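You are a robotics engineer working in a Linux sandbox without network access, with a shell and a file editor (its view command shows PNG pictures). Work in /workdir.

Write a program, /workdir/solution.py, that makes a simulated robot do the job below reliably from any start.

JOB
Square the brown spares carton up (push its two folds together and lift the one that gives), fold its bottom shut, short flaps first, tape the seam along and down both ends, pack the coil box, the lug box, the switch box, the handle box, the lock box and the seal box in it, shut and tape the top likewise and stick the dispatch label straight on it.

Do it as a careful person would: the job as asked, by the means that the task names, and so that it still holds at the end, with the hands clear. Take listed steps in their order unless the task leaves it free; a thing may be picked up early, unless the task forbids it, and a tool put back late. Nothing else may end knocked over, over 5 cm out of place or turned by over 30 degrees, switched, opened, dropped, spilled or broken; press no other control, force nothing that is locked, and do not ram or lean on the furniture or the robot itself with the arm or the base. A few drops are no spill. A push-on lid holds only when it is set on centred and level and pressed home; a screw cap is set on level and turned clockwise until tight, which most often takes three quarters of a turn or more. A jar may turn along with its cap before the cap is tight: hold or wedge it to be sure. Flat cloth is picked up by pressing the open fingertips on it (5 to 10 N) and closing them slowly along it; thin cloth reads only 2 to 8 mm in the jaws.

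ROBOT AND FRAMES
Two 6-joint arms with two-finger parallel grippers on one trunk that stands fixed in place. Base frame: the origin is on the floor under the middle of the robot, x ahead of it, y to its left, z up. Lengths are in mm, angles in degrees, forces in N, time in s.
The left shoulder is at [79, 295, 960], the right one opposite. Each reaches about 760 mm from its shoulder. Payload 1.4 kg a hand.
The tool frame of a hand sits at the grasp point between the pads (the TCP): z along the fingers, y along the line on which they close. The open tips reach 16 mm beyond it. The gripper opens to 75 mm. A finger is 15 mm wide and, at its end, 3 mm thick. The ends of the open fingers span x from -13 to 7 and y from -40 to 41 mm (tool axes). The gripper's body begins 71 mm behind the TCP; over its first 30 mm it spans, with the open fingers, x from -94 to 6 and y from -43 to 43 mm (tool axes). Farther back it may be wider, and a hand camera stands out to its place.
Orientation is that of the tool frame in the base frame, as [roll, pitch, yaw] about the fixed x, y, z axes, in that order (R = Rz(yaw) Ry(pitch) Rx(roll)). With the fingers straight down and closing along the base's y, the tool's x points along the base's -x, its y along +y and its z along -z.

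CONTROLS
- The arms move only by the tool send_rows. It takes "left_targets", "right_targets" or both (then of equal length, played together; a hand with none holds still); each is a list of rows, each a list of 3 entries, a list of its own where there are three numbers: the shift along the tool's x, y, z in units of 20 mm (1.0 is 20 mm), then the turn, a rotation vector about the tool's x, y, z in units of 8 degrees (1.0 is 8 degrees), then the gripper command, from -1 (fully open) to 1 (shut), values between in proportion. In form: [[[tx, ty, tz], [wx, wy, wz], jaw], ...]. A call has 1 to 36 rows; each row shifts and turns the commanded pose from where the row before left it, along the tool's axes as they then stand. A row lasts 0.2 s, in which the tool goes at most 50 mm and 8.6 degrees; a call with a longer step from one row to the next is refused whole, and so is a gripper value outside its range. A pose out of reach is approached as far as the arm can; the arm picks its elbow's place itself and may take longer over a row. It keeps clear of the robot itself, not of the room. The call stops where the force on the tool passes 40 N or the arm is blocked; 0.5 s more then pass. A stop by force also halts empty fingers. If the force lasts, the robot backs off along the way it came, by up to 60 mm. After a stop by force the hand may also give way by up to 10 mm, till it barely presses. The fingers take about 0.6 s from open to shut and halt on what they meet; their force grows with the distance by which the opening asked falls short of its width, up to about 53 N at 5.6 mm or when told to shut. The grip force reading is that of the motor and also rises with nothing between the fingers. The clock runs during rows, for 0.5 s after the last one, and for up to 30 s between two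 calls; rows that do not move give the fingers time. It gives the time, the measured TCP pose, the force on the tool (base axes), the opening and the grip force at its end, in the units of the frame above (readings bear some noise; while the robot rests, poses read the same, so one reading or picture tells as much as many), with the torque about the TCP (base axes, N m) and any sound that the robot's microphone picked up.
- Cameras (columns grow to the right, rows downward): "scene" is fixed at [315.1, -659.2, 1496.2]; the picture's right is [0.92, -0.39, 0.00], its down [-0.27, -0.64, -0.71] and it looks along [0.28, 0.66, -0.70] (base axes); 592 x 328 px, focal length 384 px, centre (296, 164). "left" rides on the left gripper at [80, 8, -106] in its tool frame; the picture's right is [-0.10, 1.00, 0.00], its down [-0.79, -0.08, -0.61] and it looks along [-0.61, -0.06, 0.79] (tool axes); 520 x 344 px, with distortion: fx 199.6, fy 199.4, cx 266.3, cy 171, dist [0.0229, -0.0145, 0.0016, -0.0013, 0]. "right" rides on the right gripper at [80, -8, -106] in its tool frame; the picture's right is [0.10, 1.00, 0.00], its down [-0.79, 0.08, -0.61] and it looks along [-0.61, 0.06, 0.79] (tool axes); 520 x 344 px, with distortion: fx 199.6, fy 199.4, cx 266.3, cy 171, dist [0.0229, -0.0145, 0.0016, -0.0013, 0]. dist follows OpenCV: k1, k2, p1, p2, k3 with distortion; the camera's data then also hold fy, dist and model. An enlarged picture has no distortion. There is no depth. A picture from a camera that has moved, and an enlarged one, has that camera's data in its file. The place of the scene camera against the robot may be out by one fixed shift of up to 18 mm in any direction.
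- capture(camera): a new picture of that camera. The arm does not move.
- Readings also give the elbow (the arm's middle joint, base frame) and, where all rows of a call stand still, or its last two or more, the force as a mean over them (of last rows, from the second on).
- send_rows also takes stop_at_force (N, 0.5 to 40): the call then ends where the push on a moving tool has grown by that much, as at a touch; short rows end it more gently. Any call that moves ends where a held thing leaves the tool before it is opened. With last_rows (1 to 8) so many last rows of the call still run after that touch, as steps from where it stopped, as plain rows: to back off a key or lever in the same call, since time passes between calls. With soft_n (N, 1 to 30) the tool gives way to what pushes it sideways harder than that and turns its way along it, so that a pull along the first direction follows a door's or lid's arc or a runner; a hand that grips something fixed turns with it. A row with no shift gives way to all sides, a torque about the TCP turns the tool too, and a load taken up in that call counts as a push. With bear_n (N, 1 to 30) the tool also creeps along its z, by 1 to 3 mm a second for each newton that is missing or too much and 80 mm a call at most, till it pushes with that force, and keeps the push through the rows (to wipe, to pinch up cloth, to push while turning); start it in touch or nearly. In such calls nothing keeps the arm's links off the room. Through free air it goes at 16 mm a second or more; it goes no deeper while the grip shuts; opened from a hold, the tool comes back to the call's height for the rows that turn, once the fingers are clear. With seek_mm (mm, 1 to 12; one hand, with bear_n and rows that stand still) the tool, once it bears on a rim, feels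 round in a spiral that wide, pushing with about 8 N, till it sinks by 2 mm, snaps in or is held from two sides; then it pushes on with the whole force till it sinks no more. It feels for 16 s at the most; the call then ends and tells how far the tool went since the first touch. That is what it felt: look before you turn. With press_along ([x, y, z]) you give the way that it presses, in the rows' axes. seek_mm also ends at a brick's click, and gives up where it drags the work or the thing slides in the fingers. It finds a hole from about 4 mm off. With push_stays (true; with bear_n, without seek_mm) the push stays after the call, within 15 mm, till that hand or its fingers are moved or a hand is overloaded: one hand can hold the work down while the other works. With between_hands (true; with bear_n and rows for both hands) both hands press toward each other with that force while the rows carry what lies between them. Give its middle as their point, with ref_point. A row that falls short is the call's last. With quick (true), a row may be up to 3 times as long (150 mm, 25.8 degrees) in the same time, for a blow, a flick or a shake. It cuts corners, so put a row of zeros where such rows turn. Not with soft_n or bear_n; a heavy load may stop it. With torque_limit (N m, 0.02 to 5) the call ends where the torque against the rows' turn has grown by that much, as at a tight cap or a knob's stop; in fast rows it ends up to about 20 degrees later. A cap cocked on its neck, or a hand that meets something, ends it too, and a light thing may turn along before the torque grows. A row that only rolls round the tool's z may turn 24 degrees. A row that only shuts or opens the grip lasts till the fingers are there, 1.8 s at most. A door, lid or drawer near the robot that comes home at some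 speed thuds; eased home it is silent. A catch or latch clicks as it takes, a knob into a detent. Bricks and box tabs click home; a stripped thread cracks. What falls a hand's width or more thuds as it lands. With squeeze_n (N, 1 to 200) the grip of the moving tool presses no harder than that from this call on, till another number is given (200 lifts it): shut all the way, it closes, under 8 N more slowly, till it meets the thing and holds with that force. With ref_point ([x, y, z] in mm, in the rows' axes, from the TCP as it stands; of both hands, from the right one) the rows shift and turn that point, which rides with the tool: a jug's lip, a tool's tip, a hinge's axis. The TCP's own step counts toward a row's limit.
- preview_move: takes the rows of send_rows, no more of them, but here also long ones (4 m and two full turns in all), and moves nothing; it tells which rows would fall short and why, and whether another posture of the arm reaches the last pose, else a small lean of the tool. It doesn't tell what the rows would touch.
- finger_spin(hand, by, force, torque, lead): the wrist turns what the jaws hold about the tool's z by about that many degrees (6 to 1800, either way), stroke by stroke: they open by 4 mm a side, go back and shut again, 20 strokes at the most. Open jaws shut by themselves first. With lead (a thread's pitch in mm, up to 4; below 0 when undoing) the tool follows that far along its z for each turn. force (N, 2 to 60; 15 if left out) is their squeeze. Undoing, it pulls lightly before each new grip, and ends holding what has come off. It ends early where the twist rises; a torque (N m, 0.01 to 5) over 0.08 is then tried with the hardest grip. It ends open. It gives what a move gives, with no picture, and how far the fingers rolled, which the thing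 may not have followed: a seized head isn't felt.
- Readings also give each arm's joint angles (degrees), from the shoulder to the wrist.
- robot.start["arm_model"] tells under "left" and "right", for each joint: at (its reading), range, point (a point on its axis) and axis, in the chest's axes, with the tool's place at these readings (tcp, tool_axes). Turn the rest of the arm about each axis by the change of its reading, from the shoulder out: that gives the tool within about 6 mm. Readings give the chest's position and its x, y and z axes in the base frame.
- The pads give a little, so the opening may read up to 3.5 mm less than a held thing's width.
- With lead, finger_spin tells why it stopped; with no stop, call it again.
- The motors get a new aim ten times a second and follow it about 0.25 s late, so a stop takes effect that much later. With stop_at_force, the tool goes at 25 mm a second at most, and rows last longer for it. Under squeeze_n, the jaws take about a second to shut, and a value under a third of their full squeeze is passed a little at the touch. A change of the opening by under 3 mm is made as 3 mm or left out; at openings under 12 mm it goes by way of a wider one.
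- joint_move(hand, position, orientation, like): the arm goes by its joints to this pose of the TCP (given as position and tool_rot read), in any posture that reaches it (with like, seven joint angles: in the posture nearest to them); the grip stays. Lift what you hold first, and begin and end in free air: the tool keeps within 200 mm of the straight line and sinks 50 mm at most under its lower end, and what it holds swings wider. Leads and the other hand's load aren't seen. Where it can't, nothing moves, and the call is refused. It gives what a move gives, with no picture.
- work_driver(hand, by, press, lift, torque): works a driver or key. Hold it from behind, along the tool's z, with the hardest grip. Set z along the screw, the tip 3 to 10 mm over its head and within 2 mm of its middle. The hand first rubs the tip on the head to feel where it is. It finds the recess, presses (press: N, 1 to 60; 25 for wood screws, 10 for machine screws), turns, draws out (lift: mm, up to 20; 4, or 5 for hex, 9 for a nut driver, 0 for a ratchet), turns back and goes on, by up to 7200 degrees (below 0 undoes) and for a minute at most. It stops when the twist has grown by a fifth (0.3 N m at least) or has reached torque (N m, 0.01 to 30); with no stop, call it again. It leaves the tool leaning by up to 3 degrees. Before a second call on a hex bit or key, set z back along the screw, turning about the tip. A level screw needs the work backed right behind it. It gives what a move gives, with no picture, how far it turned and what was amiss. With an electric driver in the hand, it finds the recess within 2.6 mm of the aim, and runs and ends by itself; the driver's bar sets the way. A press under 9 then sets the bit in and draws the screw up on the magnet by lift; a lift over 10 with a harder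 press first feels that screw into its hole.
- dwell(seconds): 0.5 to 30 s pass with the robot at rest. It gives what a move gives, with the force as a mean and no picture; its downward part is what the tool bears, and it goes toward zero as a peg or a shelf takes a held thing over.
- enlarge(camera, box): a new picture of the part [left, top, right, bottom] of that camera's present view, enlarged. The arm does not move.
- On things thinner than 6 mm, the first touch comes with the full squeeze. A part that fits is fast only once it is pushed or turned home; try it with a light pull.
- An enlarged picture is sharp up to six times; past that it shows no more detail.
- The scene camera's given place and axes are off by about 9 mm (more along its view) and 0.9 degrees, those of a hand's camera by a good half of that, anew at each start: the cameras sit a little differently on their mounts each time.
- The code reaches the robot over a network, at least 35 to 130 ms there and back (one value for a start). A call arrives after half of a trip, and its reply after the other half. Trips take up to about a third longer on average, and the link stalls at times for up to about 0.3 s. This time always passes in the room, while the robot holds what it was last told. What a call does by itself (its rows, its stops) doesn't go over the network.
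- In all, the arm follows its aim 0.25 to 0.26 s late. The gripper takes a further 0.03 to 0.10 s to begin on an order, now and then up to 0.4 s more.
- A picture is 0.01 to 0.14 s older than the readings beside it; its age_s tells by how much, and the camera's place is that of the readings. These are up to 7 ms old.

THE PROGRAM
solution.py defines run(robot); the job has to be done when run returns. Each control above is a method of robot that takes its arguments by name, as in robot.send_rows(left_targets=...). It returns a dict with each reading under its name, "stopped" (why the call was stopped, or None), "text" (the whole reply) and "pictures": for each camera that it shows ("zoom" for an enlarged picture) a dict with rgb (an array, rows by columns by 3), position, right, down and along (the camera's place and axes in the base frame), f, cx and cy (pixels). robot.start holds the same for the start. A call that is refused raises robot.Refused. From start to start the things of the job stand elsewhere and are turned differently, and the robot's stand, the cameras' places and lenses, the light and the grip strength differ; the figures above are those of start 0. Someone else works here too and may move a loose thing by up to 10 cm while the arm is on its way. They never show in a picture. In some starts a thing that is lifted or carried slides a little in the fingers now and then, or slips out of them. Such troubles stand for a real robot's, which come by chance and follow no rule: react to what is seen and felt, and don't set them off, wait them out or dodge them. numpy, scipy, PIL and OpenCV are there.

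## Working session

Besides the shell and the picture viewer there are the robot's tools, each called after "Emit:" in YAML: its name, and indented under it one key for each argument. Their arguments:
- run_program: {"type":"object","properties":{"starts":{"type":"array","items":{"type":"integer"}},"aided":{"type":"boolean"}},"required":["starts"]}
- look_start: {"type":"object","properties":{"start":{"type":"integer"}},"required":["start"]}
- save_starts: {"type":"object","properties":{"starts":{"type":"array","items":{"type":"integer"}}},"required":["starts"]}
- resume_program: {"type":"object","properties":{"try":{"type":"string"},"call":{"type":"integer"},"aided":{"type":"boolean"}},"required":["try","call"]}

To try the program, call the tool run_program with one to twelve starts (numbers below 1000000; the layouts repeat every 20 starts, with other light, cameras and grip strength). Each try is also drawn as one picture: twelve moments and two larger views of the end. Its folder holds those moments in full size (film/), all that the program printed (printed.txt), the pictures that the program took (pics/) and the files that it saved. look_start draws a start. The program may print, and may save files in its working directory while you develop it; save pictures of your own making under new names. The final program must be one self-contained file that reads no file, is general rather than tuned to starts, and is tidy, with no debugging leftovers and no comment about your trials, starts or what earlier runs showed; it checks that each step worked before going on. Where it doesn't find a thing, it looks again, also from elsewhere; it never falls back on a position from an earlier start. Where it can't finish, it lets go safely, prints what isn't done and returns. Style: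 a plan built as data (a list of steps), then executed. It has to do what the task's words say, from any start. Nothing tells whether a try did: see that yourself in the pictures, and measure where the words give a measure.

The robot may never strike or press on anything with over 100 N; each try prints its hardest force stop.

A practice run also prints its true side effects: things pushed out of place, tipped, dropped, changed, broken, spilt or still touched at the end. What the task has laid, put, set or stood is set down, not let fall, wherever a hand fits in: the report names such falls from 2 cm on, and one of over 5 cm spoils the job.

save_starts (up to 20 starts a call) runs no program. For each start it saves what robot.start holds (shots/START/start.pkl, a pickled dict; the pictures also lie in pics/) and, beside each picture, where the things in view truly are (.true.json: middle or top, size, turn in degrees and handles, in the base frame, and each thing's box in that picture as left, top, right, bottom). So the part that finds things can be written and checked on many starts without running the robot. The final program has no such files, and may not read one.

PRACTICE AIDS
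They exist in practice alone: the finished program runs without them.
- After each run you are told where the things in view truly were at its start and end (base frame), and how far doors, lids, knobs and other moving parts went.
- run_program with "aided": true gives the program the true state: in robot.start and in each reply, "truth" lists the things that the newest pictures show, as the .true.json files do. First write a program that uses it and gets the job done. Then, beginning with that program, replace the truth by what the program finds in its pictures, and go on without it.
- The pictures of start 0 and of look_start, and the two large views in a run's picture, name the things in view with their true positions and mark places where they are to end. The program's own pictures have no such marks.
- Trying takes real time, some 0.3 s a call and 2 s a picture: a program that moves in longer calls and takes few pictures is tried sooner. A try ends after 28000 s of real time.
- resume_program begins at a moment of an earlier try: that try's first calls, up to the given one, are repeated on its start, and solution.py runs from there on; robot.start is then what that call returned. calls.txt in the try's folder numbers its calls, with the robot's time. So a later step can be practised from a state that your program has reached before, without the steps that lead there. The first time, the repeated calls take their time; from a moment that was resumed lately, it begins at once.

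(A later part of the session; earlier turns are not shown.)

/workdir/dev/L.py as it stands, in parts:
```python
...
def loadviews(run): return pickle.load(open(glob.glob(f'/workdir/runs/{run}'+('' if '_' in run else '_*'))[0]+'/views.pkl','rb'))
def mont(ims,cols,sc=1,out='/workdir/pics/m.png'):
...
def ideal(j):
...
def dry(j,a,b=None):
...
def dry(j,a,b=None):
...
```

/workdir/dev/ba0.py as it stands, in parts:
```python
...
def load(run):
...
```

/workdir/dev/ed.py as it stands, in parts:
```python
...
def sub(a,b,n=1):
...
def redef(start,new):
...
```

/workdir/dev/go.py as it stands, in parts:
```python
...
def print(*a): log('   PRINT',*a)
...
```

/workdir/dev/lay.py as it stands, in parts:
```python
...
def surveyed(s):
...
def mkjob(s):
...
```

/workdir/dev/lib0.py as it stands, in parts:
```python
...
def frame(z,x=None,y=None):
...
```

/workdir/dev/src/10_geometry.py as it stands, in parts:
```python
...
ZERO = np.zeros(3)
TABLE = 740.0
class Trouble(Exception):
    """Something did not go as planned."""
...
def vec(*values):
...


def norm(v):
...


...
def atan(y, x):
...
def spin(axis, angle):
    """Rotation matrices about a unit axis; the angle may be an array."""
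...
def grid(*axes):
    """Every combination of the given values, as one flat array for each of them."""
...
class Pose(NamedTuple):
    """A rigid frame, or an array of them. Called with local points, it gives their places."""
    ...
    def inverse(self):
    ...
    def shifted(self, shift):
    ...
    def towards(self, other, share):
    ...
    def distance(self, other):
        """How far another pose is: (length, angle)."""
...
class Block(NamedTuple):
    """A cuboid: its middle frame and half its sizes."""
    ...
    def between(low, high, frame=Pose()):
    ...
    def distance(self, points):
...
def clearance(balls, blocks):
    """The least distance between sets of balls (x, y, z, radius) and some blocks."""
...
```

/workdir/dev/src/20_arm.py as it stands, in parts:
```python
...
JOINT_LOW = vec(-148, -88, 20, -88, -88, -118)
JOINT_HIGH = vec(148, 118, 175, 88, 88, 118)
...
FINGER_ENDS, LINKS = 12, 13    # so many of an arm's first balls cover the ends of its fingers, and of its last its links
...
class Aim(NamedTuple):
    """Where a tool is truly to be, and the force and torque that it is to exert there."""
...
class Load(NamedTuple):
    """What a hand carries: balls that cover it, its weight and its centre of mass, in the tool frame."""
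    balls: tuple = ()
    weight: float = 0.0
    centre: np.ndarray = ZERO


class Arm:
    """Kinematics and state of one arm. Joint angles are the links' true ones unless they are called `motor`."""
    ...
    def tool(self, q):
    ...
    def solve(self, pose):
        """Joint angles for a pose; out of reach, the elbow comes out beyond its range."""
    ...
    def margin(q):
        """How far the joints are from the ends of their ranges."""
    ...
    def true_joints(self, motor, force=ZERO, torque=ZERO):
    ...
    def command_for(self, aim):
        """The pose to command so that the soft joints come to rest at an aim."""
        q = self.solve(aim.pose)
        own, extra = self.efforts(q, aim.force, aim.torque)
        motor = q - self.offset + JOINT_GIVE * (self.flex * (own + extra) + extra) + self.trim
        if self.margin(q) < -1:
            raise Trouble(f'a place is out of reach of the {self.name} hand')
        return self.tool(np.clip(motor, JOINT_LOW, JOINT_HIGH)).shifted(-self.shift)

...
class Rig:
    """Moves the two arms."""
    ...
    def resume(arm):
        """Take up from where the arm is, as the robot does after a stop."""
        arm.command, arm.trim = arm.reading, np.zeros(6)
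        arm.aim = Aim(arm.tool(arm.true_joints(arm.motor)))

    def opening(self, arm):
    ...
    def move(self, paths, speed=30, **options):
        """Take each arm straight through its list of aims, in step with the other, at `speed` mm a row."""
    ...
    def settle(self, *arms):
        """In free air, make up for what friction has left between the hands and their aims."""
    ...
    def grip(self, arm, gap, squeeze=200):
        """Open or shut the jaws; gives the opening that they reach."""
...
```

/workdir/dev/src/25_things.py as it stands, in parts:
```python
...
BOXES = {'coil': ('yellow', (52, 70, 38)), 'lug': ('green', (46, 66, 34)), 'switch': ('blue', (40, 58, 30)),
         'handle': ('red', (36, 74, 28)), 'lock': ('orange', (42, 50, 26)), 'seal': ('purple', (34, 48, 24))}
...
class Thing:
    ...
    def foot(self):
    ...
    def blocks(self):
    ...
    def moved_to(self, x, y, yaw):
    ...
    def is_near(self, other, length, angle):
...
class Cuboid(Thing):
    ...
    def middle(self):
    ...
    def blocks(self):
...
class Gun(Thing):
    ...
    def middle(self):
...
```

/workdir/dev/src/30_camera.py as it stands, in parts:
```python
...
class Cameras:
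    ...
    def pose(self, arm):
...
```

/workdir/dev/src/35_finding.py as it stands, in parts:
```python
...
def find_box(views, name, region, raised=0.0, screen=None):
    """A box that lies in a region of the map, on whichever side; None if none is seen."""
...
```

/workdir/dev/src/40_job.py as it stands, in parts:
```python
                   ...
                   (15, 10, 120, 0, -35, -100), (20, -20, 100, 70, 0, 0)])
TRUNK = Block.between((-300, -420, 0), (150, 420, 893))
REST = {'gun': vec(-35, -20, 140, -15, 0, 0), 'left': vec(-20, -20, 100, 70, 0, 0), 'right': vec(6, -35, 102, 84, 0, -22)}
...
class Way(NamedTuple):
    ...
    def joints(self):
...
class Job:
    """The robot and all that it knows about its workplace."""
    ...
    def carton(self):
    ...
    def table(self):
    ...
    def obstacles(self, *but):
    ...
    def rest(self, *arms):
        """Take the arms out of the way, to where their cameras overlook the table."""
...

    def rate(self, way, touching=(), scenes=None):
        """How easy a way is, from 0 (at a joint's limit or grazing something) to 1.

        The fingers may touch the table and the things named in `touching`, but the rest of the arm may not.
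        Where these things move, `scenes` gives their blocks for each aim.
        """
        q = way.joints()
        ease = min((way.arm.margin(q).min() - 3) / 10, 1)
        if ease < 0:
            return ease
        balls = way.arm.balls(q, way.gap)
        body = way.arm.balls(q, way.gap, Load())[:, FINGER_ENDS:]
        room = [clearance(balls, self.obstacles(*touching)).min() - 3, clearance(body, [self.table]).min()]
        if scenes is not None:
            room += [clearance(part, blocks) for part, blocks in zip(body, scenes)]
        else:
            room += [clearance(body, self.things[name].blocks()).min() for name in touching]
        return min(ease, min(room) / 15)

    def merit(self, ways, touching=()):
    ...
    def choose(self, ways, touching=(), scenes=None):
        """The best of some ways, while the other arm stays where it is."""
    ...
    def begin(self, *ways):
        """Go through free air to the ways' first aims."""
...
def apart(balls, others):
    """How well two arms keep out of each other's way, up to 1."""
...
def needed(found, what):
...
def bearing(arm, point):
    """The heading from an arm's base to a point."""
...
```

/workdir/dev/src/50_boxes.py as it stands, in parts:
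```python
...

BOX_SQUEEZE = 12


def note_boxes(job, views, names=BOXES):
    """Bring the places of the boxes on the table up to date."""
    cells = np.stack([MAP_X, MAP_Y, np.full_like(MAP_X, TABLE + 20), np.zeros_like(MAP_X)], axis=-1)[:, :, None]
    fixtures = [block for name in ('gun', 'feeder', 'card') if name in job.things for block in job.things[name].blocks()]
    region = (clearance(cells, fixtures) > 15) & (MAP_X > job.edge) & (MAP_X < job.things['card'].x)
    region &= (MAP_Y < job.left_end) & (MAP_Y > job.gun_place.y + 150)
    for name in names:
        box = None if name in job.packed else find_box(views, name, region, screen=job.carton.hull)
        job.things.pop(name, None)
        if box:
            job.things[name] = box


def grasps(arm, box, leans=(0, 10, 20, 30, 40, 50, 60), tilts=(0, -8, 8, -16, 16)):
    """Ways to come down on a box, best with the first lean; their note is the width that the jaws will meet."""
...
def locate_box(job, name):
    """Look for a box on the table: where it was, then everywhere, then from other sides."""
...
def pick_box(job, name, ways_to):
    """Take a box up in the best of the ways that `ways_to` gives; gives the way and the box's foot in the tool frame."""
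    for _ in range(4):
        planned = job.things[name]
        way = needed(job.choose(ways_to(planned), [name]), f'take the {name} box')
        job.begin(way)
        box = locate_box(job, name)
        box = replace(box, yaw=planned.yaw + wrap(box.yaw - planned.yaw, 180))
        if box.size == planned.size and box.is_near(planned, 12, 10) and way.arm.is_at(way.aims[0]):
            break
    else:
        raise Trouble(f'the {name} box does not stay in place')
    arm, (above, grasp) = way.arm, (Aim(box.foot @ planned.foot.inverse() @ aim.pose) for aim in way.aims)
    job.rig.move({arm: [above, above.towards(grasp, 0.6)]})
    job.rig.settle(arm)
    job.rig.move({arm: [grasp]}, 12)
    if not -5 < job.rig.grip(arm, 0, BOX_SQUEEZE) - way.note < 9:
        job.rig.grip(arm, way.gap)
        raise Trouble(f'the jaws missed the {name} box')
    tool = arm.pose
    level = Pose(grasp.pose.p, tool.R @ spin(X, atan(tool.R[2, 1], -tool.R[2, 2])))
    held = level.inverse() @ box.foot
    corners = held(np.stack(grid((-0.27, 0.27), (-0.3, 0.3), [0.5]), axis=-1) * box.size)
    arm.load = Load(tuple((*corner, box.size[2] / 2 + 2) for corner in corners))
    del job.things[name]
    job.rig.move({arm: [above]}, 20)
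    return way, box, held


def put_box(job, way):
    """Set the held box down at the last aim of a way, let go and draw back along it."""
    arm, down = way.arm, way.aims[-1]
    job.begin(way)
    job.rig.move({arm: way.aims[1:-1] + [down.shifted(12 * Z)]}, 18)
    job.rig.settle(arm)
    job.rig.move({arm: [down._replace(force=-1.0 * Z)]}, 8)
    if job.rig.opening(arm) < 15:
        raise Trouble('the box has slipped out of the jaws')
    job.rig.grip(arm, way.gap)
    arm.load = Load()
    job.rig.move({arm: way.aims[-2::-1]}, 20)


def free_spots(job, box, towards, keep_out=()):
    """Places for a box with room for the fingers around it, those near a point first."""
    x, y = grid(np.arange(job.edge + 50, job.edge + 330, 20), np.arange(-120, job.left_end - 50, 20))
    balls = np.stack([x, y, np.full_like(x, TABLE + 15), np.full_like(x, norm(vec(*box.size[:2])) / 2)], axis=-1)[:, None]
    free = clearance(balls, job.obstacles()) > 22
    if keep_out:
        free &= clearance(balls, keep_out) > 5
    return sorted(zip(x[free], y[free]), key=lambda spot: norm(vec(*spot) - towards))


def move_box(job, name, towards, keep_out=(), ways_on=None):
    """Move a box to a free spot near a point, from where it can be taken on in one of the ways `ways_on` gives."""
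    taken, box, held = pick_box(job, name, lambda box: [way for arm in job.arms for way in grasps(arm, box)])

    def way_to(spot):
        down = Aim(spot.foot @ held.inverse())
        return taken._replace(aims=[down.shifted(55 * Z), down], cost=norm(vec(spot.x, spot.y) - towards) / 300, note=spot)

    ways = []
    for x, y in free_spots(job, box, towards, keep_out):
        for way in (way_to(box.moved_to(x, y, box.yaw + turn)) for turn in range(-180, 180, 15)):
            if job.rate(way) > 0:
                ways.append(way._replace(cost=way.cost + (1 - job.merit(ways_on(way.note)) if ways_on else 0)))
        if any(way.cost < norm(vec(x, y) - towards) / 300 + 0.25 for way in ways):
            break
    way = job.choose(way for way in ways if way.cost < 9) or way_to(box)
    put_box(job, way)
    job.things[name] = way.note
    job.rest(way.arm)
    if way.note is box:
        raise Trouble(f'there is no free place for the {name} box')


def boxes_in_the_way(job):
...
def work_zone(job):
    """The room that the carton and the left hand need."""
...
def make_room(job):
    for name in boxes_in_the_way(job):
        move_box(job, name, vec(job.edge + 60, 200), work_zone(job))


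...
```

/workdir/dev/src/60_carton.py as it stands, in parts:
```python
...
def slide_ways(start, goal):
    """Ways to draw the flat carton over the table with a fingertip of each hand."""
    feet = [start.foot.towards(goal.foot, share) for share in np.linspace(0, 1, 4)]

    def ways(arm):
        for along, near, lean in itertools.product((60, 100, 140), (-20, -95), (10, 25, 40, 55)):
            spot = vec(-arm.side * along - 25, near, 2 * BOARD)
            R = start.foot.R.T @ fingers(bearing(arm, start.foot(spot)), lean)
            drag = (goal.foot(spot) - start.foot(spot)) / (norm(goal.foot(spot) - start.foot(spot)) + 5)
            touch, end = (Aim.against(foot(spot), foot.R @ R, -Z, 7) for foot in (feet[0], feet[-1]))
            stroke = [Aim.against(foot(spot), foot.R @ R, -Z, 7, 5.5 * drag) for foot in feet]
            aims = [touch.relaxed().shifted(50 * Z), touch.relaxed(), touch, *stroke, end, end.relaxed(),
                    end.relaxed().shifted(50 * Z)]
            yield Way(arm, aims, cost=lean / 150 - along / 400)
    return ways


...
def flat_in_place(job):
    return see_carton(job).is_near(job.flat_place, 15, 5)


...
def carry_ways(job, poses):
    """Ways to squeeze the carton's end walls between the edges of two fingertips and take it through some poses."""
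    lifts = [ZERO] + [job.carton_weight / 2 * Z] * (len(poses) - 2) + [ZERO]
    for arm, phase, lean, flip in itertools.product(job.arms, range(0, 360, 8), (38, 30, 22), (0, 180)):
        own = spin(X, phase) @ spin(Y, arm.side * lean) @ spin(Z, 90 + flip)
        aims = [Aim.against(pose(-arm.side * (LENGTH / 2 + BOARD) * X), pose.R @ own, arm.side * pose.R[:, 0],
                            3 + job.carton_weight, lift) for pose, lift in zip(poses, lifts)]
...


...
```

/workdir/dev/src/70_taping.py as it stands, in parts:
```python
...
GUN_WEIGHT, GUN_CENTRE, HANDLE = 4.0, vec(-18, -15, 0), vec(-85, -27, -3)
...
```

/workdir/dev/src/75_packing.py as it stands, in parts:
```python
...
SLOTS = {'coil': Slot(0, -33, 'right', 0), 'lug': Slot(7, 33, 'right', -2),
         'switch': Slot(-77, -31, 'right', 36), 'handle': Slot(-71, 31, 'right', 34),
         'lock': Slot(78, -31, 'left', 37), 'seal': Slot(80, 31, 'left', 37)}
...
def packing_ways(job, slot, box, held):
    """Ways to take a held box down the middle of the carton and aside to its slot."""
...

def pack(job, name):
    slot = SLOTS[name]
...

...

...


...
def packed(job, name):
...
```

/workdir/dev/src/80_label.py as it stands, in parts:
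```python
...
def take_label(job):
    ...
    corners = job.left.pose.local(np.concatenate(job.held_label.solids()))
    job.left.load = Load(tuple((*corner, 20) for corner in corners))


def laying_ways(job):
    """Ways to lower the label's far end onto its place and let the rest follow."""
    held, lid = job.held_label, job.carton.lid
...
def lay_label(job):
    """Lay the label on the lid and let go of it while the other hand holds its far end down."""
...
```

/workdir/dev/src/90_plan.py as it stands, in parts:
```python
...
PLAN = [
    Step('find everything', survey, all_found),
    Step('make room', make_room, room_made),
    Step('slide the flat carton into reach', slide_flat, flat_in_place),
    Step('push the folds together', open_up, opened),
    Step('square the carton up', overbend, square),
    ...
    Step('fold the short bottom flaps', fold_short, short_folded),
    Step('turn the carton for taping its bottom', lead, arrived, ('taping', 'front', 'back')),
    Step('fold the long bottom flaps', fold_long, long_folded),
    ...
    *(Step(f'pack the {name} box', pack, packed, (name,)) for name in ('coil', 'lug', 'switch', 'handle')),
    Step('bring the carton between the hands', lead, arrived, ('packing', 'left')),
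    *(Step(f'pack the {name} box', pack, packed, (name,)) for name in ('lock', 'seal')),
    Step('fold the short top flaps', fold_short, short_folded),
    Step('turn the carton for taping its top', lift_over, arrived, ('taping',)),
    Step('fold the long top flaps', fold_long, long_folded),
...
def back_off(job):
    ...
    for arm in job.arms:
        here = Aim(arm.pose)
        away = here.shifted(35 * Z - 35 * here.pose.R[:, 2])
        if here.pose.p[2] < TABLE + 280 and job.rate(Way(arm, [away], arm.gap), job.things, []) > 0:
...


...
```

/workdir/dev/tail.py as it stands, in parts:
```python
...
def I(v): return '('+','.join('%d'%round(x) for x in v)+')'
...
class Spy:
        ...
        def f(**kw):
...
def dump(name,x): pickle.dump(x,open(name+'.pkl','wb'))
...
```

```bash
cd /workdir/dev; cat ed.py; cat > y_.py <<'E'
from ed import *
sub('''    weight: float = 0.0
    centre: np.ndarray = ZERO
''','''    weight: float = 0.0
    centre: np.ndarray = ZERO
    box: object = None
''')
sub('''        arm.aim = Aim(arm.tool(arm.true_joints(arm.motor)))''','''        arm.aim = Aim(arm.tool(np.clip(arm.true_joints(arm.motor), JOINT_LOW, JOINT_HIGH)))''')
sub('''        here = Aim(arm.pose)
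''','''        here = Aim(arm.tool(np.clip(arm.q, JOINT_LOW, JOINT_HIGH)))
''')
sub("TRUNK = Block.between((-300, -420, 0), (150, 420, 893))","TRUNK = Block.between((-300, -420, 0), (175, 420, 893))")
redef("    def rate(",'''    def rate(self, way, touching=(), scenes=None):
        """How easy a way is, or each of an array of ways, from 0 (at a joint's limit or grazing something) to 1.

        The fingers may touch the table and the things named in `touching`, but the rest of the arm may not.
        Where these things move, `scenes` gives their blocks for each aim.
        """
        q = way.joints()
        ease = np.minimum((way.arm.margin(q).min(axis=0) - 3) / 10, 1)
        if np.all(ease < 0):
            return ease
        balls = way.arm.balls(q, way.gap)
        body = way.arm.balls(q, way.gap, Load())[..., FINGER_ENDS:, :]
        room = [*clearance(balls, self.obstacles(*touching)) - 3, *clearance(body, [self.table])]
        if scenes is not None:
            room += [clearance(part, blocks) for part, blocks in zip(body, scenes)]
        else:
            room += [clearance(body, self.things[name].blocks()).min(axis=0) for name in touching]
        return np.minimum(ease, np.min(room, axis=0) / 15)
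''')
sub('''BOX_SQUEEZE = 12

''','''BOX_SQUEEZE = 12


class HeldBox(NamedTuple):
    """A box in the jaws: the way by which it was taken, how it stood, and its foot in the tool frame."""
    name: str
    way: Way
    stood: Cuboid
    foot: Pose

''')
sub('''        box = None if name in job.packed else find_box(views, name, region, screen=job.carton.hull)
''','''        elsewhere = name in job.packed or any(arm.load.box and arm.load.box.name == name for arm in job.arms)
        box = None if elsewhere else find_box(views, name, region, screen=job.carton.hull)
''')
sub('''gives; gives the way and the box's foot in the tool frame."""''','''gives; gives the arm that holds it."""''')
sub('''for corner in corners))
    del job.things[name]
    job.rig.move({arm: [above]}, 20)
    return way, box, held
''','''for corner in corners), box=HeldBox(name, way, box, held))
    del job.things[name]
    job.rig.move({arm: [above]}, 20)
    return arm
''')
redef("def put_box(",'''def put_box(job, way):
    """Set the held box down at the last aim of a way, let go and draw back along it."""
    arm, down = way.arm, way.aims[-1]
    job.begin(way)
    try:
        job.rig.move({arm: way.aims[1:-1] + [down.shifted(12 * Z)]}, 18)
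        job.rig.settle(arm)
        job.rig.move({arm: [down._replace(force=-1.0 * Z)]}, 8)
        if job.rig.opening(arm) < 15:
            raise Trouble('the box has slipped out of the jaws')
        job.rig.grip(arm, way.gap)
        arm.load = Load()
    finally:
        higher = [aim for aim in way.aims[:0:-1] if aim.pose.p[2] > arm.aim.pose.p[2]]
        job.rig.move({arm: higher + way.aims[:1]}, 20)
''')
redef("def free_spots(",'''def merits_at(job, name, way, foot, feet):
    """The merit that a way to the box with a given foot would have if the box stood at each of an array of feet."""
    def moved(chosen):
        places = Pose(feet.p[chosen], feet.R[chosen]) @ foot.inverse()
        return way._replace(aims=[Aim(places @ aim.pose) for aim in way.aims])

    ease = np.zeros(len(feet.p))
    reached = way.arm.margin(moved(slice(None)).joints()).min(axis=0) > 6
    ease[reached] = job.rate(moved(reached), [name], [])
    return np.where(ease > 0, ease - way.cost, -99)


def free_places(job, name, box):
    """Feet for a box with room for the fingers around it, and how well each would do for packing it from there."""
    x, y = grid(np.arange(job.edge + 50, job.edge + 330, 25), np.arange(-120, job.left_end - 50, 25))
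    balls = np.stack([x, y, np.full_like(x, TABLE + 15), np.full_like(x, norm(vec(*box.size[:2])) / 2)], axis=-1)[:, None]
    free = clearance(balls, job.obstacles(name)) > 22
    spots, yaw = grid(np.flatnonzero(free), np.arange(0, 360, 20))
    feet = Pose(balls[spots, 0, :3] - 15 * Z, spin(Z, yaw))
    onward = np.max([merits_at(job, name, way, box.foot, feet) for way in packing_grasps(job, name, box, [0])], axis=0)
    worth = np.clip(onward, -0.5, 0.8) - norm(feet.p[:, :2] - (job.edge + 60, 100)) / 400
    return feet, worth - 3 * (clearance(balls[spots], work_zone(job)) < 5) * job.carton.lying
''')
redef("def move_box(",'''def set_box_down(job, arm):
    """Set the box that a hand holds on the best place of the table."""
    name, taken, box, held = arm.load.box
    feet, worth = free_places(job, name, box)

    def way_to(place):
        down = Aim(place.foot @ held.inverse())
        return taken._replace(aims=[down.shifted(55 * Z), down])

    merits = worth + merits_at(job, name, way_to(box), box.foot, feet)
    if merits.max(initial=-99) > -50:
        (x, y, _), R = feet.p[merits.argmax()], feet.R[merits.argmax()]
        box = box.moved_to(x, y, atan(R[1, 0], R[0, 0]))
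    put_box(job, way_to(box))
    job.things[name] = box
    job.rest(arm)


def move_box(job, name):
    """Move a box to where it is out of the way and handier for packing."""
    def ways_to(box):
        feet, worth = free_places(job, name, box)
        rated = [(job.merit([way], [name]), way) for arm in job.arms for way in grasps(arm, box)]
        best = -50
        for merit, way in sorted(rated, key=lambda pair: -pair[0]):
            if merit + worth.max(initial=-99) > best + 0.3:
                onward = np.max(worth + merits_at(job, name, way._replace(cost=1), box.foot, feet))
                best = max(best, merit + onward)
                yield way._replace(cost=way.cost - onward)

    set_box_down(job, pick_box(job, name, ways_to))
''')
sub("move_box(job, name, vec(job.edge + 60, 200), work_zone(job))","move_box(job, name)")
redef("def pack(",'''def packing_grasps(job, name, box, *tilts):
    """Ways to take a box across its narrow side as its slot calls for."""
    slot = SLOTS[name]
    ways = grasps(getattr(job, slot.hand), box, slot.lean + vec(0, 6, -6, 12), *tilts)
    return [way for way in ways if way.note == min(box.size[:2])]


def pack(job, name):
    for least in (0.45, 0, -9):
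        if job.merit(packing_grasps(job, name, locate_box(job, name)), [name]) > least:
            break
        move_box(job, name)
    held = pick_box(job, name, lambda box: packing_grasps(job, name, box)).load.box
    way = needed(job.choose(packing_ways(job, SLOTS[name], held.stood, held.foot), ['carton'], []), f'put the {name} box in')
    put_box(job, way)
    job.packed[name] = way.note
''')
sub('''    feet = [start.foot.towards(goal.foot, share) for share in np.linspace(0, 1, 4)]
''','''    slip = min(25 / (start.foot.distance(goal.foot) @ (1, 2) + 1), 0.6)
    feet = [start.foot.towards(goal.foot, share) for share in np.linspace(0, 1 + slip, 4)]
''')
sub("is_near(job.flat_place, 15, 5)","is_near(job.flat_place, 20, 5)")
E
python3 y_.py; cat src/80_label.py
```

```text
import glob
def sub(a,b,n=1):
    hits=[f for f in glob.glob('/workdir/dev/src/*.py') if a in open(f).read()]
    c=sum(open(f).read().count(a) for f in hits)
    assert c==n or (n==0 and c),(c,a)
    for f in hits: s=open(f).read(); open(f,'w').write(s.replace(a,b))
def redef(start,new):
    "replace the def/class that begins with `start` (with its indentation)"
    hits=[f for f in glob.glob('/workdir/dev/src/*.py') if '\n'+start in open(f).read()]; assert len(hits)==1,(hits,start)
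    L=open(hits[0]).read().split('\n'); ii=[i for i,l in enumerate(L) if l.startswith(start)]; assert len(ii)==1; i=ii[0]; ind=len(start)-len(start.lstrip()); j=i+1
    while j<len(L) and (not L[j].strip() or len(L[j])-len(L[j].lstrip())>ind): j+=1
    if new:
        while not L[j-1].strip(): j-=1
    open(hits[0],'w').write('\n'.join(L[:i]+(new.strip('\n').split('\n') if new else [])+L[j:]))
# --------------------------------------------------------------------------------------------------- the label

LABEL_LANE = 33    # from the seam to the middle of the label
PINCHED = 16       # so much of the label's length is between the fingers


@dataclass(frozen=True)
class HeldLabel:
    """The label in a tool: how far it is off the fingers' middle, how far it stands out, its turn and its droop."""
    tool: Pose
    turn: float
    aside: float = 0.0
    free: float = LABEL_SIZE[1] - PINCHED
    droop: float = 18.0

    @property
    def root(self):
        """In the tool frame, where the label's middle line leaves the fingers."""
        return Pose(TIP + self.aside * X, spin(Y, self.turn))

    def solids(self):
        root = self.tool @ self.root
        slopes = self.droop * (1 - np.linspace(7 / 8, 1 / 8, 4)[:, None] ** 3)
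        line = np.cumsum([ZERO, *self.free / 4 * (cos(slopes) * Z - np.sign(root.R[2, 1]) * sin(slopes) * Y)], axis=0)
        edges = root(line[:, None] + LABEL_SIZE[0] / 2 * np.array([X, -X]))
        return [np.concatenate(pair) for pair in zip(edges, edges[1:])]


def label_evidence(views):
    return Evidence(views, 'pale green', 'table carton tape dark', printed='dark')


def peeling_ways(job, label):
    """Ways to pinch the end that the feeder holds out and peel the label off upward."""
    along = label.foot.R[:, 1]
    for turn, lean in itertools.product((0, -15, 15, -30, 30), (72, 66, 60)):
        R = fingers(label.yaw + 90, lean, -90) @ spin(Y, -turn)
        pinch = Aim.at(label.middle((PINCHED - LABEL_SIZE[1] / 2) * Y), R)
        aims = [pinch.shifted(-45 * along), pinch, pinch.shifted(50 * Z + 8 * along), pinch.shifted(120 * Z - 30 * along)]
        yield Way(job.left, aims, 30, abs(turn) / 100 + (72 - lean) / 60, turn)


def take_label(job):
    job.rest()
    job.things['feeder'], job.things['label'] = find_feeder(job.look(job.things['feeder'], 110), job.edge)
    way = needed(job.choose(peeling_ways(job, job.things['label']), ['feeder', 'label']), 'take the label')
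    job.begin(way)
    job.follow([way], 1, 2)
    job.rig.grip(job.left, 0)
    job.follow([way], 2, speed=6)
    job.held_label = HeldLabel(job.left.pose, way.note)
    corners = job.left.pose.local(np.concatenate(job.held_label.solids()))
    job.left.load = Load(tuple((*corner, 20) for corner in corners))


def laying_ways(job):
    """Ways to lower the label's far end onto its place and let the rest follow."""
    held, lid = job.held_label, job.carton.lid
    for lean in (66, 60, 54):
        R = fingers(job.carton.yaw, lean, -90) @ held.root.R.T
        roots = [lid((LABEL_SIZE[1] / 2 - held.free * cos(slope), LABEL_LANE, held.free * sin(slope)))
                 for slope in np.linspace(105 - lean, 7, 4)]
        aims = [Aim.at(root, R, part=held.root.p) for root in roots]
        yield Way(job.left, [aims[0].shifted(35 * Z), *aims, aims[-1].shifted(-40 * lid.R[:, 0])], cost=(66 - lean) / 60)


def has_label(job):
    """Bring the label over its place and see how it sits in the jaws."""
    job.begin(needed(job.choose(laying_ways(job), ['carton'], []), 'bring the label to the carton'))
    guess = replace(job.held_label, tool=job.left.pose)
    evidence = label_evidence(job.look_at_load(job.left, guess))
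    job.held_label = evidence.fit([guess], turn=4, aside=4, free=4, droop=4)
    return evidence.support(job.held_label) > 0.8


def pressing_ways(job, point, force):
    """Ways for the right fingertip to press on a point of the lid."""
    for toe, lean in itertools.product((60, 90, 120), (25, 40, 55, 65)):
        press = Aim.against(job.carton.lid(point), fingers(job.carton.yaw + toe, lean), -Z, force)
        yield Way(job.right, [press.relaxed().shifted(45 * Z), press.relaxed(), press], cost=lean / 200)


def lay_label(job):
    """Lay the label on the lid and let go of it while the other hand holds its far end down."""
    way = needed(job.choose(laying_ways(job), ['carton'], []), 'lay the label on the carton')
    job.rig.track({job.left: way.aims[:1] + way.aims[:-1]}, 8, job.held_label.root.p)
    job.left.load = Load()
    hold = needed(job.choose(pressing_ways(job, (42, LABEL_LANE, 0), 12), ['carton']), 'hold the label down')
    job.begin(hold)
    job.follow([hold], 1, speed=8)
    job.rig.grip(job.left, 14)
    job.rig.move({job.left: [way.aims[-1], way.aims[-1].shifted(60 * Z)]}, 6)
    job.rig.move({job.right: hold.aims[1::-1]}, 10)


def labelled(job):
    """Whether the label lies on the lid, along its edges."""
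    carton = see_carton(job)
    x, y, z = carton.lid(LABEL_LANE * Y)
    place = Cuboid(x, y, carton.yaw - 90, tuple(LABEL_SIZE), z - TABLE)
    evidence = label_evidence(job.look(place, 30))
    label = evidence.fit([place], x=8, y=8, yaw=4)
    log('   label',I(carton.lid.local(label.middle.p)),label.yaw-place.yaw,evidence.support(label))
    return evidence.support(label) > 0.8 and label.is_near(place, 25, 8)


def rubbing_way(job, gap):
    """The way to draw the left fingertips over the label from its far end."""
    R = fingers(job.carton.yaw, 43)
    stroke = [Aim.against(job.carton.lid((along, LABEL_LANE, 0)), R, -Z, 8) for along in np.linspace(53, -60, 6)]
    first, last = stroke[0].relaxed(), stroke[-1].relaxed()
    return Way(job.left, [first.shifted(35 * Z), first, *stroke, last, last.shifted(35 * Z)], gap)


def rub_label(job):
    """Rub the label down from its middle outward while the other hand holds the carton."""
    strokes = [rubbing_way(job, gap) for gap in (0, 28, 58)]
    holds = [way._replace(aims=way.aims + way.aims[-1:] * 7) for way in pressing_ways(job, (60, -58, 0), 15)]
    _, hold = needed(job.choose_pair([strokes[-1], *holds], ['carton']), 'rub the label down')
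    job.begin(hold)
    job.follow([hold], 1, 3, speed=10)
    for way in strokes:
        job.begin(way)
        job.follow([way], 1, 2, speed=8)
        job.rig.track({job.left: way.aims[2:-2]}, 8, free=np.eye(3) - np.outer(Z, Z))
        job.follow([way], -2, speed=10)
    job.rig.move({job.right: hold.aims[1::-1]}, 10)
```

```bash
cd /workdir/dev; cat > feas.py <<'E'
from lay import *
import traceback
L.WHY=0; E={}
def rec(f):
    def g(j,ways,touching=(),scenes=None):
        r=f(j,ways,touching,scenes)
        if r is not None:
            ws=[r] if isinstance(r,Way) else r; e=min(j.rate(w,touching,scenes) for w in ws)
            if len(ws)==2: e=min(e,apart(*[w.arm.balls(w.joints(),w.gap) for w in ws]))
            E[j.k]=min(E.get(j.k,1),e)
        return r
    return g
Job.choose=rec(Job.choose); Job.choose_pair=rec(Job.choose_pair)
MOVES=[]
_mb=L.move_box
def mb(j,n): MOVES.append(n[:2]); _mb(j,n)
L.move_box=mb
def whole(j,a=1,b=38,skip=()):
    E.clear(); MOVES.clear(); t=time.time(); L.find_feeder=lambda *a:(j.things['feeder'],j.things['label']); j.look=lambda *a,**k:[]; msg=''
    try:
        for k in range(a,b):
            if k in skip: continue
            if PLAN[k].act is lay_label:
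                j.k=k; j.begin(needed(j.choose(laying_ways(j), ['carton'], []), 'bring label')); lay_label(j)
            else: dry(j,k,k+1)
            if k==1 and boxes_in_the_way(j): dry(j,1,2); msg+='again '+str(boxes_in_the_way(j))
    except Trouble as e: msg+='FAIL %d %s %s'%(j.k,e,[f.name for f in traceback.extract_tb(e.__traceback__)][2:])
    return ' '.join('%d:%.2f'%(k,e) for k,e in E.items() if e<.3)+' '+','.join(MOVES)+' '+msg+' %ds'%(time.time()-t)
if __name__=='__main__':
    for s in (map(int,sys.argv[1:]) if sys.argv[1:] else range(20)):
        j=mkjob(s); print(s,I(j.site),I((j.flat_place.x,j.flat_place.y)),whole(j),flush=True)
E
export OMP_NUM_THREADS=1 OPENBLAS_NUM_THREADS=1; (python3 feas.py 0 2 4 6 8 10 12 14 16 18 > o1 2>&1 & python3 feas.py 1 3 5 7 9 11 13 15 17 19 > o2 2>&1; wait); cut -c1-250 o1 o2
```

```text
0 (449,-145) (449,-230) 5:0.22 sw FAIL 6 a place is out of reach of the left hand ['fold_short', 'fold', 'track', 'move', '<genexpr>', 'command_for'] 4s
   NO WAY l  cost0.08 margin(22,25,25,29,53,68,61,39,13,21,21,22) q4 =99 table=17 own(41,11,11,11,11,11,11,11,11,11,11,41) sep=299
   NO WAY r  cost0.16 margin(19,15,15,20,33,53,48,25,1,8,8,6) q4 =99 table=23 own(27,-3,-3,-3,-3,-3,-3,-3,-3,-3,-3,27) sep=425
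2 (453,-145) (453,-230)  co,lu,sw FAIL 5 there is no way to take the carton by its ends ['stand_up', 'carry', 'needed'] 5s
   NO WAY r  cost0.00 margin(-6,-6,-6,-6) q3 =99 table=52 own(72,16,17,73) sep=486
4 (397,-145) (397,-230)  se,ha,co FAIL 9 there is no way to turn the tape gun ['fetch_gun', 'shift_gun', 'needed'] 13s
6 (449,-145) (449,-230) 5:0.14 se,co,lo,sw,lu FAIL 6 a place is out of reach of the left hand ['fold_short', 'fold', 'track', 'move', '<genexpr>', 'command_for'] 26s
   NO WAY l  cost0.38 margin(62,67,65,62,62,62) q4 =99 table=146 own(80,47,29,13,13,13) sep=204
   NO WAY r  cost0.00 margin(30,30,30,37,37,41) q5 =99 table=224 own(151,132,132,122,122,142) sep=340
8 (357,-145) (357,-230) 11:0.27 19:0.28 26:0.27 co,lu,sw,ha FAIL 29 there is no way to tape the right half ['tape', 'needed'] 32s
   NO WAY l (0, 0, 35) cost0.17 margin(46,55,55,55,55,55) q4 =99 table=217 own(83,45,45,45,45,45) sep=260
   NO WAY r  cost0.30 margin(30,33,33,33,33,30) q5 =99 table=236 own(141,128,128,93,93,110) sep=155
10 (345,-145) (345,-230)  lo,sw,se FAIL 13 there is no way to tape the left end ['tape', 'needed'] 52s
   NO WAY l  cost0.00 margin(20,23,23,26,53,67,66,46,23,30,30,30) q4 seal=59 table=10 own(55,25,25,25,25,25,25,25,25,25,25,55) sep=327
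   NO WAY r  cost0.16 margin(18,15,15,18,32,52,49,25,2,9,9,7) q4 =99 table=23 own(27,-3,-3,-3,-3,-3,-3,-3,-3,-3,-3,27) sep=430
12 (457,-145) (457,-230)  se,lu FAIL 5 there is no way to take the carton by its ends ['stand_up', 'carry', 'needed'] 4s
   NO WAY l  cost0.00 margin(49,49,50,50,50,50,50,50,50,50,50,50) q5 coil=3 table=33 own(87,60,48,48,48,48,48,48,48,48,48,48) sep=361
   NO WAY r  cost0.00 margin(42,47,48,48,46,46,44,42,35,30,27,26) q4 =99 table=51 own(76,42,39,39,54,54,65,78,116,145,160,161) sep=390
14 (413,-145) (413,-230)  se,lo,lu,co,sw,co,lu again ['coil', 'lug']FAIL 3 there is no way to reach both folds ['open_up', 'needed'] 18s
16 (409,-145) (409,-230) 11:0.27 30:0.27 32:0.21 co,lo,se,ha,co,lu,sw  92s
   NO WAY l  cost0.00 margin(19,22,22,26,53,67,66,46,22,29,29,29) q4 switch=81 table=10 own(55,25,25,25,25,25,25,25,25,25,25,55) sep=325
   NO WAY r  cost0.16 margin(19,16,16,21,34,54,48,24,0,7,7,4) q4 =99 table=23 own(27,-3,-3,-3,-3,-3,-3,-3,-3,-3,-3,27) sep=424
18 (461,-145) (461,-230)  lo,co,se FAIL 5 there is no way to take the carton by its ends ['stand_up', 'carry', 'needed'] 11s
   NO WAY l  cost0.38 margin(62,68,65,63,63,63) q4 =99 table=146 own(80,47,29,13,13,13) sep=208
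   NO WAY r  cost0.00 margin(30,30,30,38,38,41) q5 =99 table=224 own(151,132,132,122,122,142) sep=342
1 (365,-145) (365,-230) 11:0.27 co,se,lu,sw,co,lu,sw FAIL 29 there is no way to tape the right half ['tape', 'needed'] 46s
3 (405,-145) (405,-230) 11:0.27 19:0.21 30:0.27 32:0.21 co,lu,sw,ha  76s
   NO WAY l  cost0.50 margin(52,47,45,46) q3 carton=-7 table=78 own(70,32,60,140) sep=244
5 (409,-145) (409,-230) 11:0.27 30:0.27 32:0.21 lo,se,lu,co,lu,sw,lo FAIL 35 there is no way to take the label ['take_label', 'needed'] 86s
7 (365,-145) (365,-230) 11:0.27 sw,co,lu FAIL 21 no free way for the right arm ['pack', 'pick_box', 'begin', 'swing', 'swing', 'route'] 20s
   NO WAY r  cost0.00 margin(-6,-6,-6,-6) q3 =99 table=55 own(60,3,0,66) sep=490
9 (353,-145) (353,-230)  se,ha,lo,sw,sw again ['switch']FAIL 9 there is no way to turn the tape gun ['fetch_gun', 'shift_gun', 'needed'] 24s
   NO WAY l  cost-0.08 margin(25,30,30,30,52,64,67,67,67,59) q3 =99 table=59 own(100,50,50,50,49,58,84,84,84,125) sep=144
   NO WAY r  cost-0.08 margin(46,54,54,54,62,52,38,38,38,41) q3 =99 table=62 own(99,49,49,49,49,49,54,54,54,103) sep=365
11 (349,-145) (349,-230)  sw,ha,lu FAIL 2 there is no way to slide the carton ['slide_flat', 'needed'] 12s
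   NO WAY l  cost0.38 margin(62,67,65,62,62,62) q4 =99 table=146 own(80,47,29,13,13,13) sep=196
   NO WAY r  cost0.00 margin(29,29,29,36,36,41) q5 =99 table=224 own(151,132,132,122,122,142) sep=340
13 (353,-145) (353,-230) 18:0.02 lo,lu,co,sw,ha FAIL 29 there is no way to tape the right half ['tape', 'needed'] 71s
   NO WAY r  cost0.00 margin(-6,-6,-6,-6) q3 =99 table=53 own(71,20,19,76) sep=488
15 (413,-145) (413,-230)  se,co FAIL 9 there is no way to turn the tape gun ['fetch_gun', 'shift_gun', 'needed'] 23s
17 (409,-145) (409,-230) 11:0.27 30:0.27 32:0.21 se,lo,co,co,lu,sw  40s
19 (405,-145) (380,-230) 11:0.27 18:0.16 21:0.27 30:0.27 32:0.21 se,lo,co,lu,sw,se  46s
```

```bash
cd /workdir/dev; cat > y_.py <<'E'
from ed import *
sub('''        if self.margin(q) < -1:
            raise Trouble(f'a place is out of reach of the {self.name} hand')
        return self.tool(np.clip''','''        if self.margin(q) < -6:
            raise Trouble(f'a place is out of reach of the {self.name} hand')
        return self.tool(np.clip''')
E
python3 y_.py; cat >> L.py <<'E'
def perfect():
    Rig.track=lambda s,paths,speed,*a,**k:s.move(paths,speed); Rig.settle=lambda s,*a:0
    Arm.q=property(lambda a:a.solve(a.aim.pose))
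E
sed -i 's/^L.WHY=0; E={}/L.WHY=0; E={}; perfect()/' feas.py
cat > fmap.py <<'E'
from feas import *
import copy as C
L.log=lambda *a:0
def snap(j):
    d=[(o,k,o.__dict__.pop(k)) for o in (j,j.rig) for k in ('send','wait','grip','opening','look') if k in o.__dict__]; s=pickle.dumps(j)
    for o,k,v in d: o.__dict__[k]=v
    return s
if sys.argv[1]=='snap':
    j=mkjob(17); S={}
    for k in range(1,38): S[k]=snap(j); r=whole(j,k,k+1); assert 'FAIL' not in r,r
    pickle.dump(S,open('cache/snaps.pkl','wb')); sys.exit()
S=pickle.load(open('cache/snaps.pkl','rb'))
Rig.route=lambda s,a,g,b:[g]
Rig.move=lambda s,paths,*a,**k:[setattr(a,'aim',p[-1]) for a,p in paths.items()]
XS=eval(os.environ.get('XS','(350,375,400,425,450)')); YS=eval(os.environ.get('YS','(-115,-145,-175,-205,-235)'))
for k in map(int,sys.argv[1:]):
    rows=[]
    for x in XS:
        row=''
        for y in YS:
            j=pickle.loads(S[k]); ideal(j); d=vec(x,y)-j.site; j.site=(x,y); j.edge=x-90
            j.things={n:t.moved_to(t.x+d[0],t.y+d[1],t.yaw) for n,t in j.things.items() if n=='carton'}
            if PLAN[k].act is pack:
                n=PLAN[k].args[0]; j.things[n]=Cuboid(*((400,-480,-20) if SLOTS[n].hand=='right' else (480,300,0)),BOXES[n][1]); j.things[n]=replace(j.things[n],yaw=j.things[n].yaw+90); L.move_box=lambda *a:0
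            r=whole(j,k,k+1); row+='-' if 'FAIL' in r else str(min(9,int(10*E.get(k,1))))
        rows.append(row)
    print('%2d'%k,*rows,PLAN[k].name,flush=True)
E
export OMP_NUM_THREADS=1 OPENBLAS_NUM_THREADS=1; python3 fmap.py snap; (python3 fmap.py 3 4 5 6 7 8 10 11 12 13 15 16 > o1 2>&1 & python3 fmap.py 17 18 19 20 21 22 23 24 25 26 27 29 30 31 32 36 37 > o2 2>&1; wait); cut -c1-250 o1 o2
```

```text
 3 99999 99999 99999 99999 99999 push the folds together
 4 99999 09999 99999 69999 99999 square the carton up
 5 25754 65652 7862- 85205 41-3- turn its bottom up
 6 33333 33333 33333 33332 33332 fold the short bottom flaps
 7 79--- 77--- 779-- 799-- 79--- turn the carton for taping its bottom
 8 77777 77777 77766 66666 66677 fold the long bottom flaps
10 88888 88888 88888 88888 88885 tape the right half of the bottom
11 66222 22222 22222 22220 22000 tape the left half of the bottom
12 99999 99999 99999 99999 99999 tape the right end of the bottom
13 11111 99999 99999 99999 89999 tape the left end of the bottom
15 98432 99986 99999 99999 99998 turn the carton back
16 69897 97999 99999 99999 99999 lay it down
17 79999 99999 99998 99987 99875 stand it on its bottom
18 99999 99999 99997 99985 99852 pack the coil box
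19 99999 99999 99999 98999 99999 pack the lug box
20 99999 99999 99998 99996 99974 pack the switch box
21 99999 99999 99999 99999 99999 pack the handle box
22 99999 99999 99999 99999 99999 bring the carton between the hands
23 99999 99999 9999- 999-- 994-- pack the lock box
24 99999 99999 99992 9999- 999-- pack the seal box
25 44444 44444 44444 44444 44444 fold the short top flaps
26 3331- 97443 99754 99997 99997 turn the carton for taping its top
27 77777 77777 77777 77766 66666 fold the long top flaps
29 ----- 11111 88888 88888 88888 tape the right half of the top
30 26662 66222 22222 22222 22220 tape the left half of the top
31 ----- 11111 99999 99999 99999 tape the right end of the top
32 ----- 00000 22222 22222 55553 tape the left end of the top
Traceback (most recent call last):
  File "/workdir/dev/fmap.py", line 25, in <module>
    r=whole(j,k,k+1); row+='-' if 'FAIL' in r else str(min(9,int(10*E.get(k,1))))
  File "/workdir/dev/feas.py", line 24, in whole
    j.k=k; j.begin(needed(j.choose(laying_ways(j), ['carton'], []), 'bring label')); lay_label(j)
                                                                                     ~~~~~~~~~^^^
  File "src", line 2155, in lay_label
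  File "src", line 414, in grip
  File "src", line 350, in opening
AttributeError: 'Rig' object has no attribute 'reply'
```

```bash
cd /workdir/dev; cat > y_.py <<'E'
from ed import *
sub("range(0, 360, 8), (38, 30, 22), (0, 180)","range(0, 360, 4), (38, 33, 28), (0, 180)")
sub("lead, arrived, ('taping', 'front', 'back'))","lift_over, arrived, ('taping',))")
sub("lead, arrived, ('packing', 'left'))","lift_over, arrived, ('packing',))")
E
python3 y_.py; sed -i "s/j=pickle.loads(S\[k\]); ideal(j);/j=pickle.loads(S[k]); ideal(j); ideal_boxes(j);/" fmap.py
export OMP_NUM_THREADS=1 OPENBLAS_NUM_THREADS=1; (python3 fmap.py 5 7 > o1 2>&1 & python3 fmap.py 22 26 36 37 > o2 2>&1; wait); cut -c1-250 o1 o2
cat > t_.py <<'E'
from lay import *
for s in range(20):
    j=surveyed(s) or mkjob(s); g=j.things['gun']; l=j.things['label']; h=g.middle(HANDLE); print(s,'gun',I((g.x,g.y,g.yaw)),'dist %d bearing %d'%(norm((h-j.right.base)[:2]),bearing(j.right,h)),'label',I(l.middle(-57*Y)[:2]),int(l.yaw+90))
E
python3 t_.py
```

```text
 5 55777 66655 78564 85743 56432 turn its bottom up
 7 96432 99986 99994 99990 9996- turn the carton for taping its bottom
22 99999 99999 99999 99999 99999 bring the carton between the hands
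26 22--- 98531 99964 99997 99996 turn the carton for taping its top
36 ----- ----- 99999 99999 99999 lay it on the carton
37 ----- 99999 99990 9999- 999-- rub it down
0 gun (569,-557,23) dist 542 bearing -35 label (661,136) 10
1 gun (577,-609,7) dist 556 bearing -38 label (598,-39) 26
2 gun (598,-602,19) dist 586 bearing -37 label (635,92) 21
3 gun (603,-479,14) dist 518 bearing -25 label (583,251) 5
4 gun (620,-609,20) dist 608 bearing -36 label (587,65) -5
5 gun (519,-660,11) dist 553 bearing -46 label (629,-28) 30
6 gun (642,-650,-14) dist 607 bearing -35 label (631,126) -14
7 gun (505,-524,12) dist 455 bearing -36 label (537,133) 1
8 gun (571,-562,0) dist 514 bearing -34 label (560,138) -6
9 gun (465,-723,20) dist 583 bearing -54 label (501,-28) 5
10 gun (559,-590,13) dist 538 bearing -38 label (483,45) 15
11 gun (535,-537,22) dist 502 bearing -35 label (500,131) 13
12 gun (686,-521,3) dist 598 bearing -24 label (678,116) 27
13 gun (549,-586,21) dist 541 bearing -39 label (543,116) -15
14 gun (545,-645,39) dist 604 bearing -43 label (599,13) -7
15 gun (610,-636,7) dist 598 bearing -38 label (601,61) 18
16 gun (580,-622,9) dist 569 bearing -39 label (609,121) -23
17 gun (631,-562,-2) dist 563 bearing -30 label (550,189) 13
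18 gun (627,-542,11) dist 565 bearing -30 label (654,30) 3
19 gun (556,-432,31) dist 479 bearing -24 label (569,122) -2
```

```bash
cd /workdir/dev; cat > t_.py <<'E'
from L import *
ims=[]
for run in ('057','059','063'):
    V,T,j=loadviews(run); g=j.gun_place
    vs=[v for v in V if v.pose.p[1]<-350 and norm(v.pose.p-g.middle.p)<300]
    ims+=[v.rgb for v in vs]
print(len(ims)); mont(ims[-2:],2,1.2)
E
python3 t_.py
```

```text
3
```

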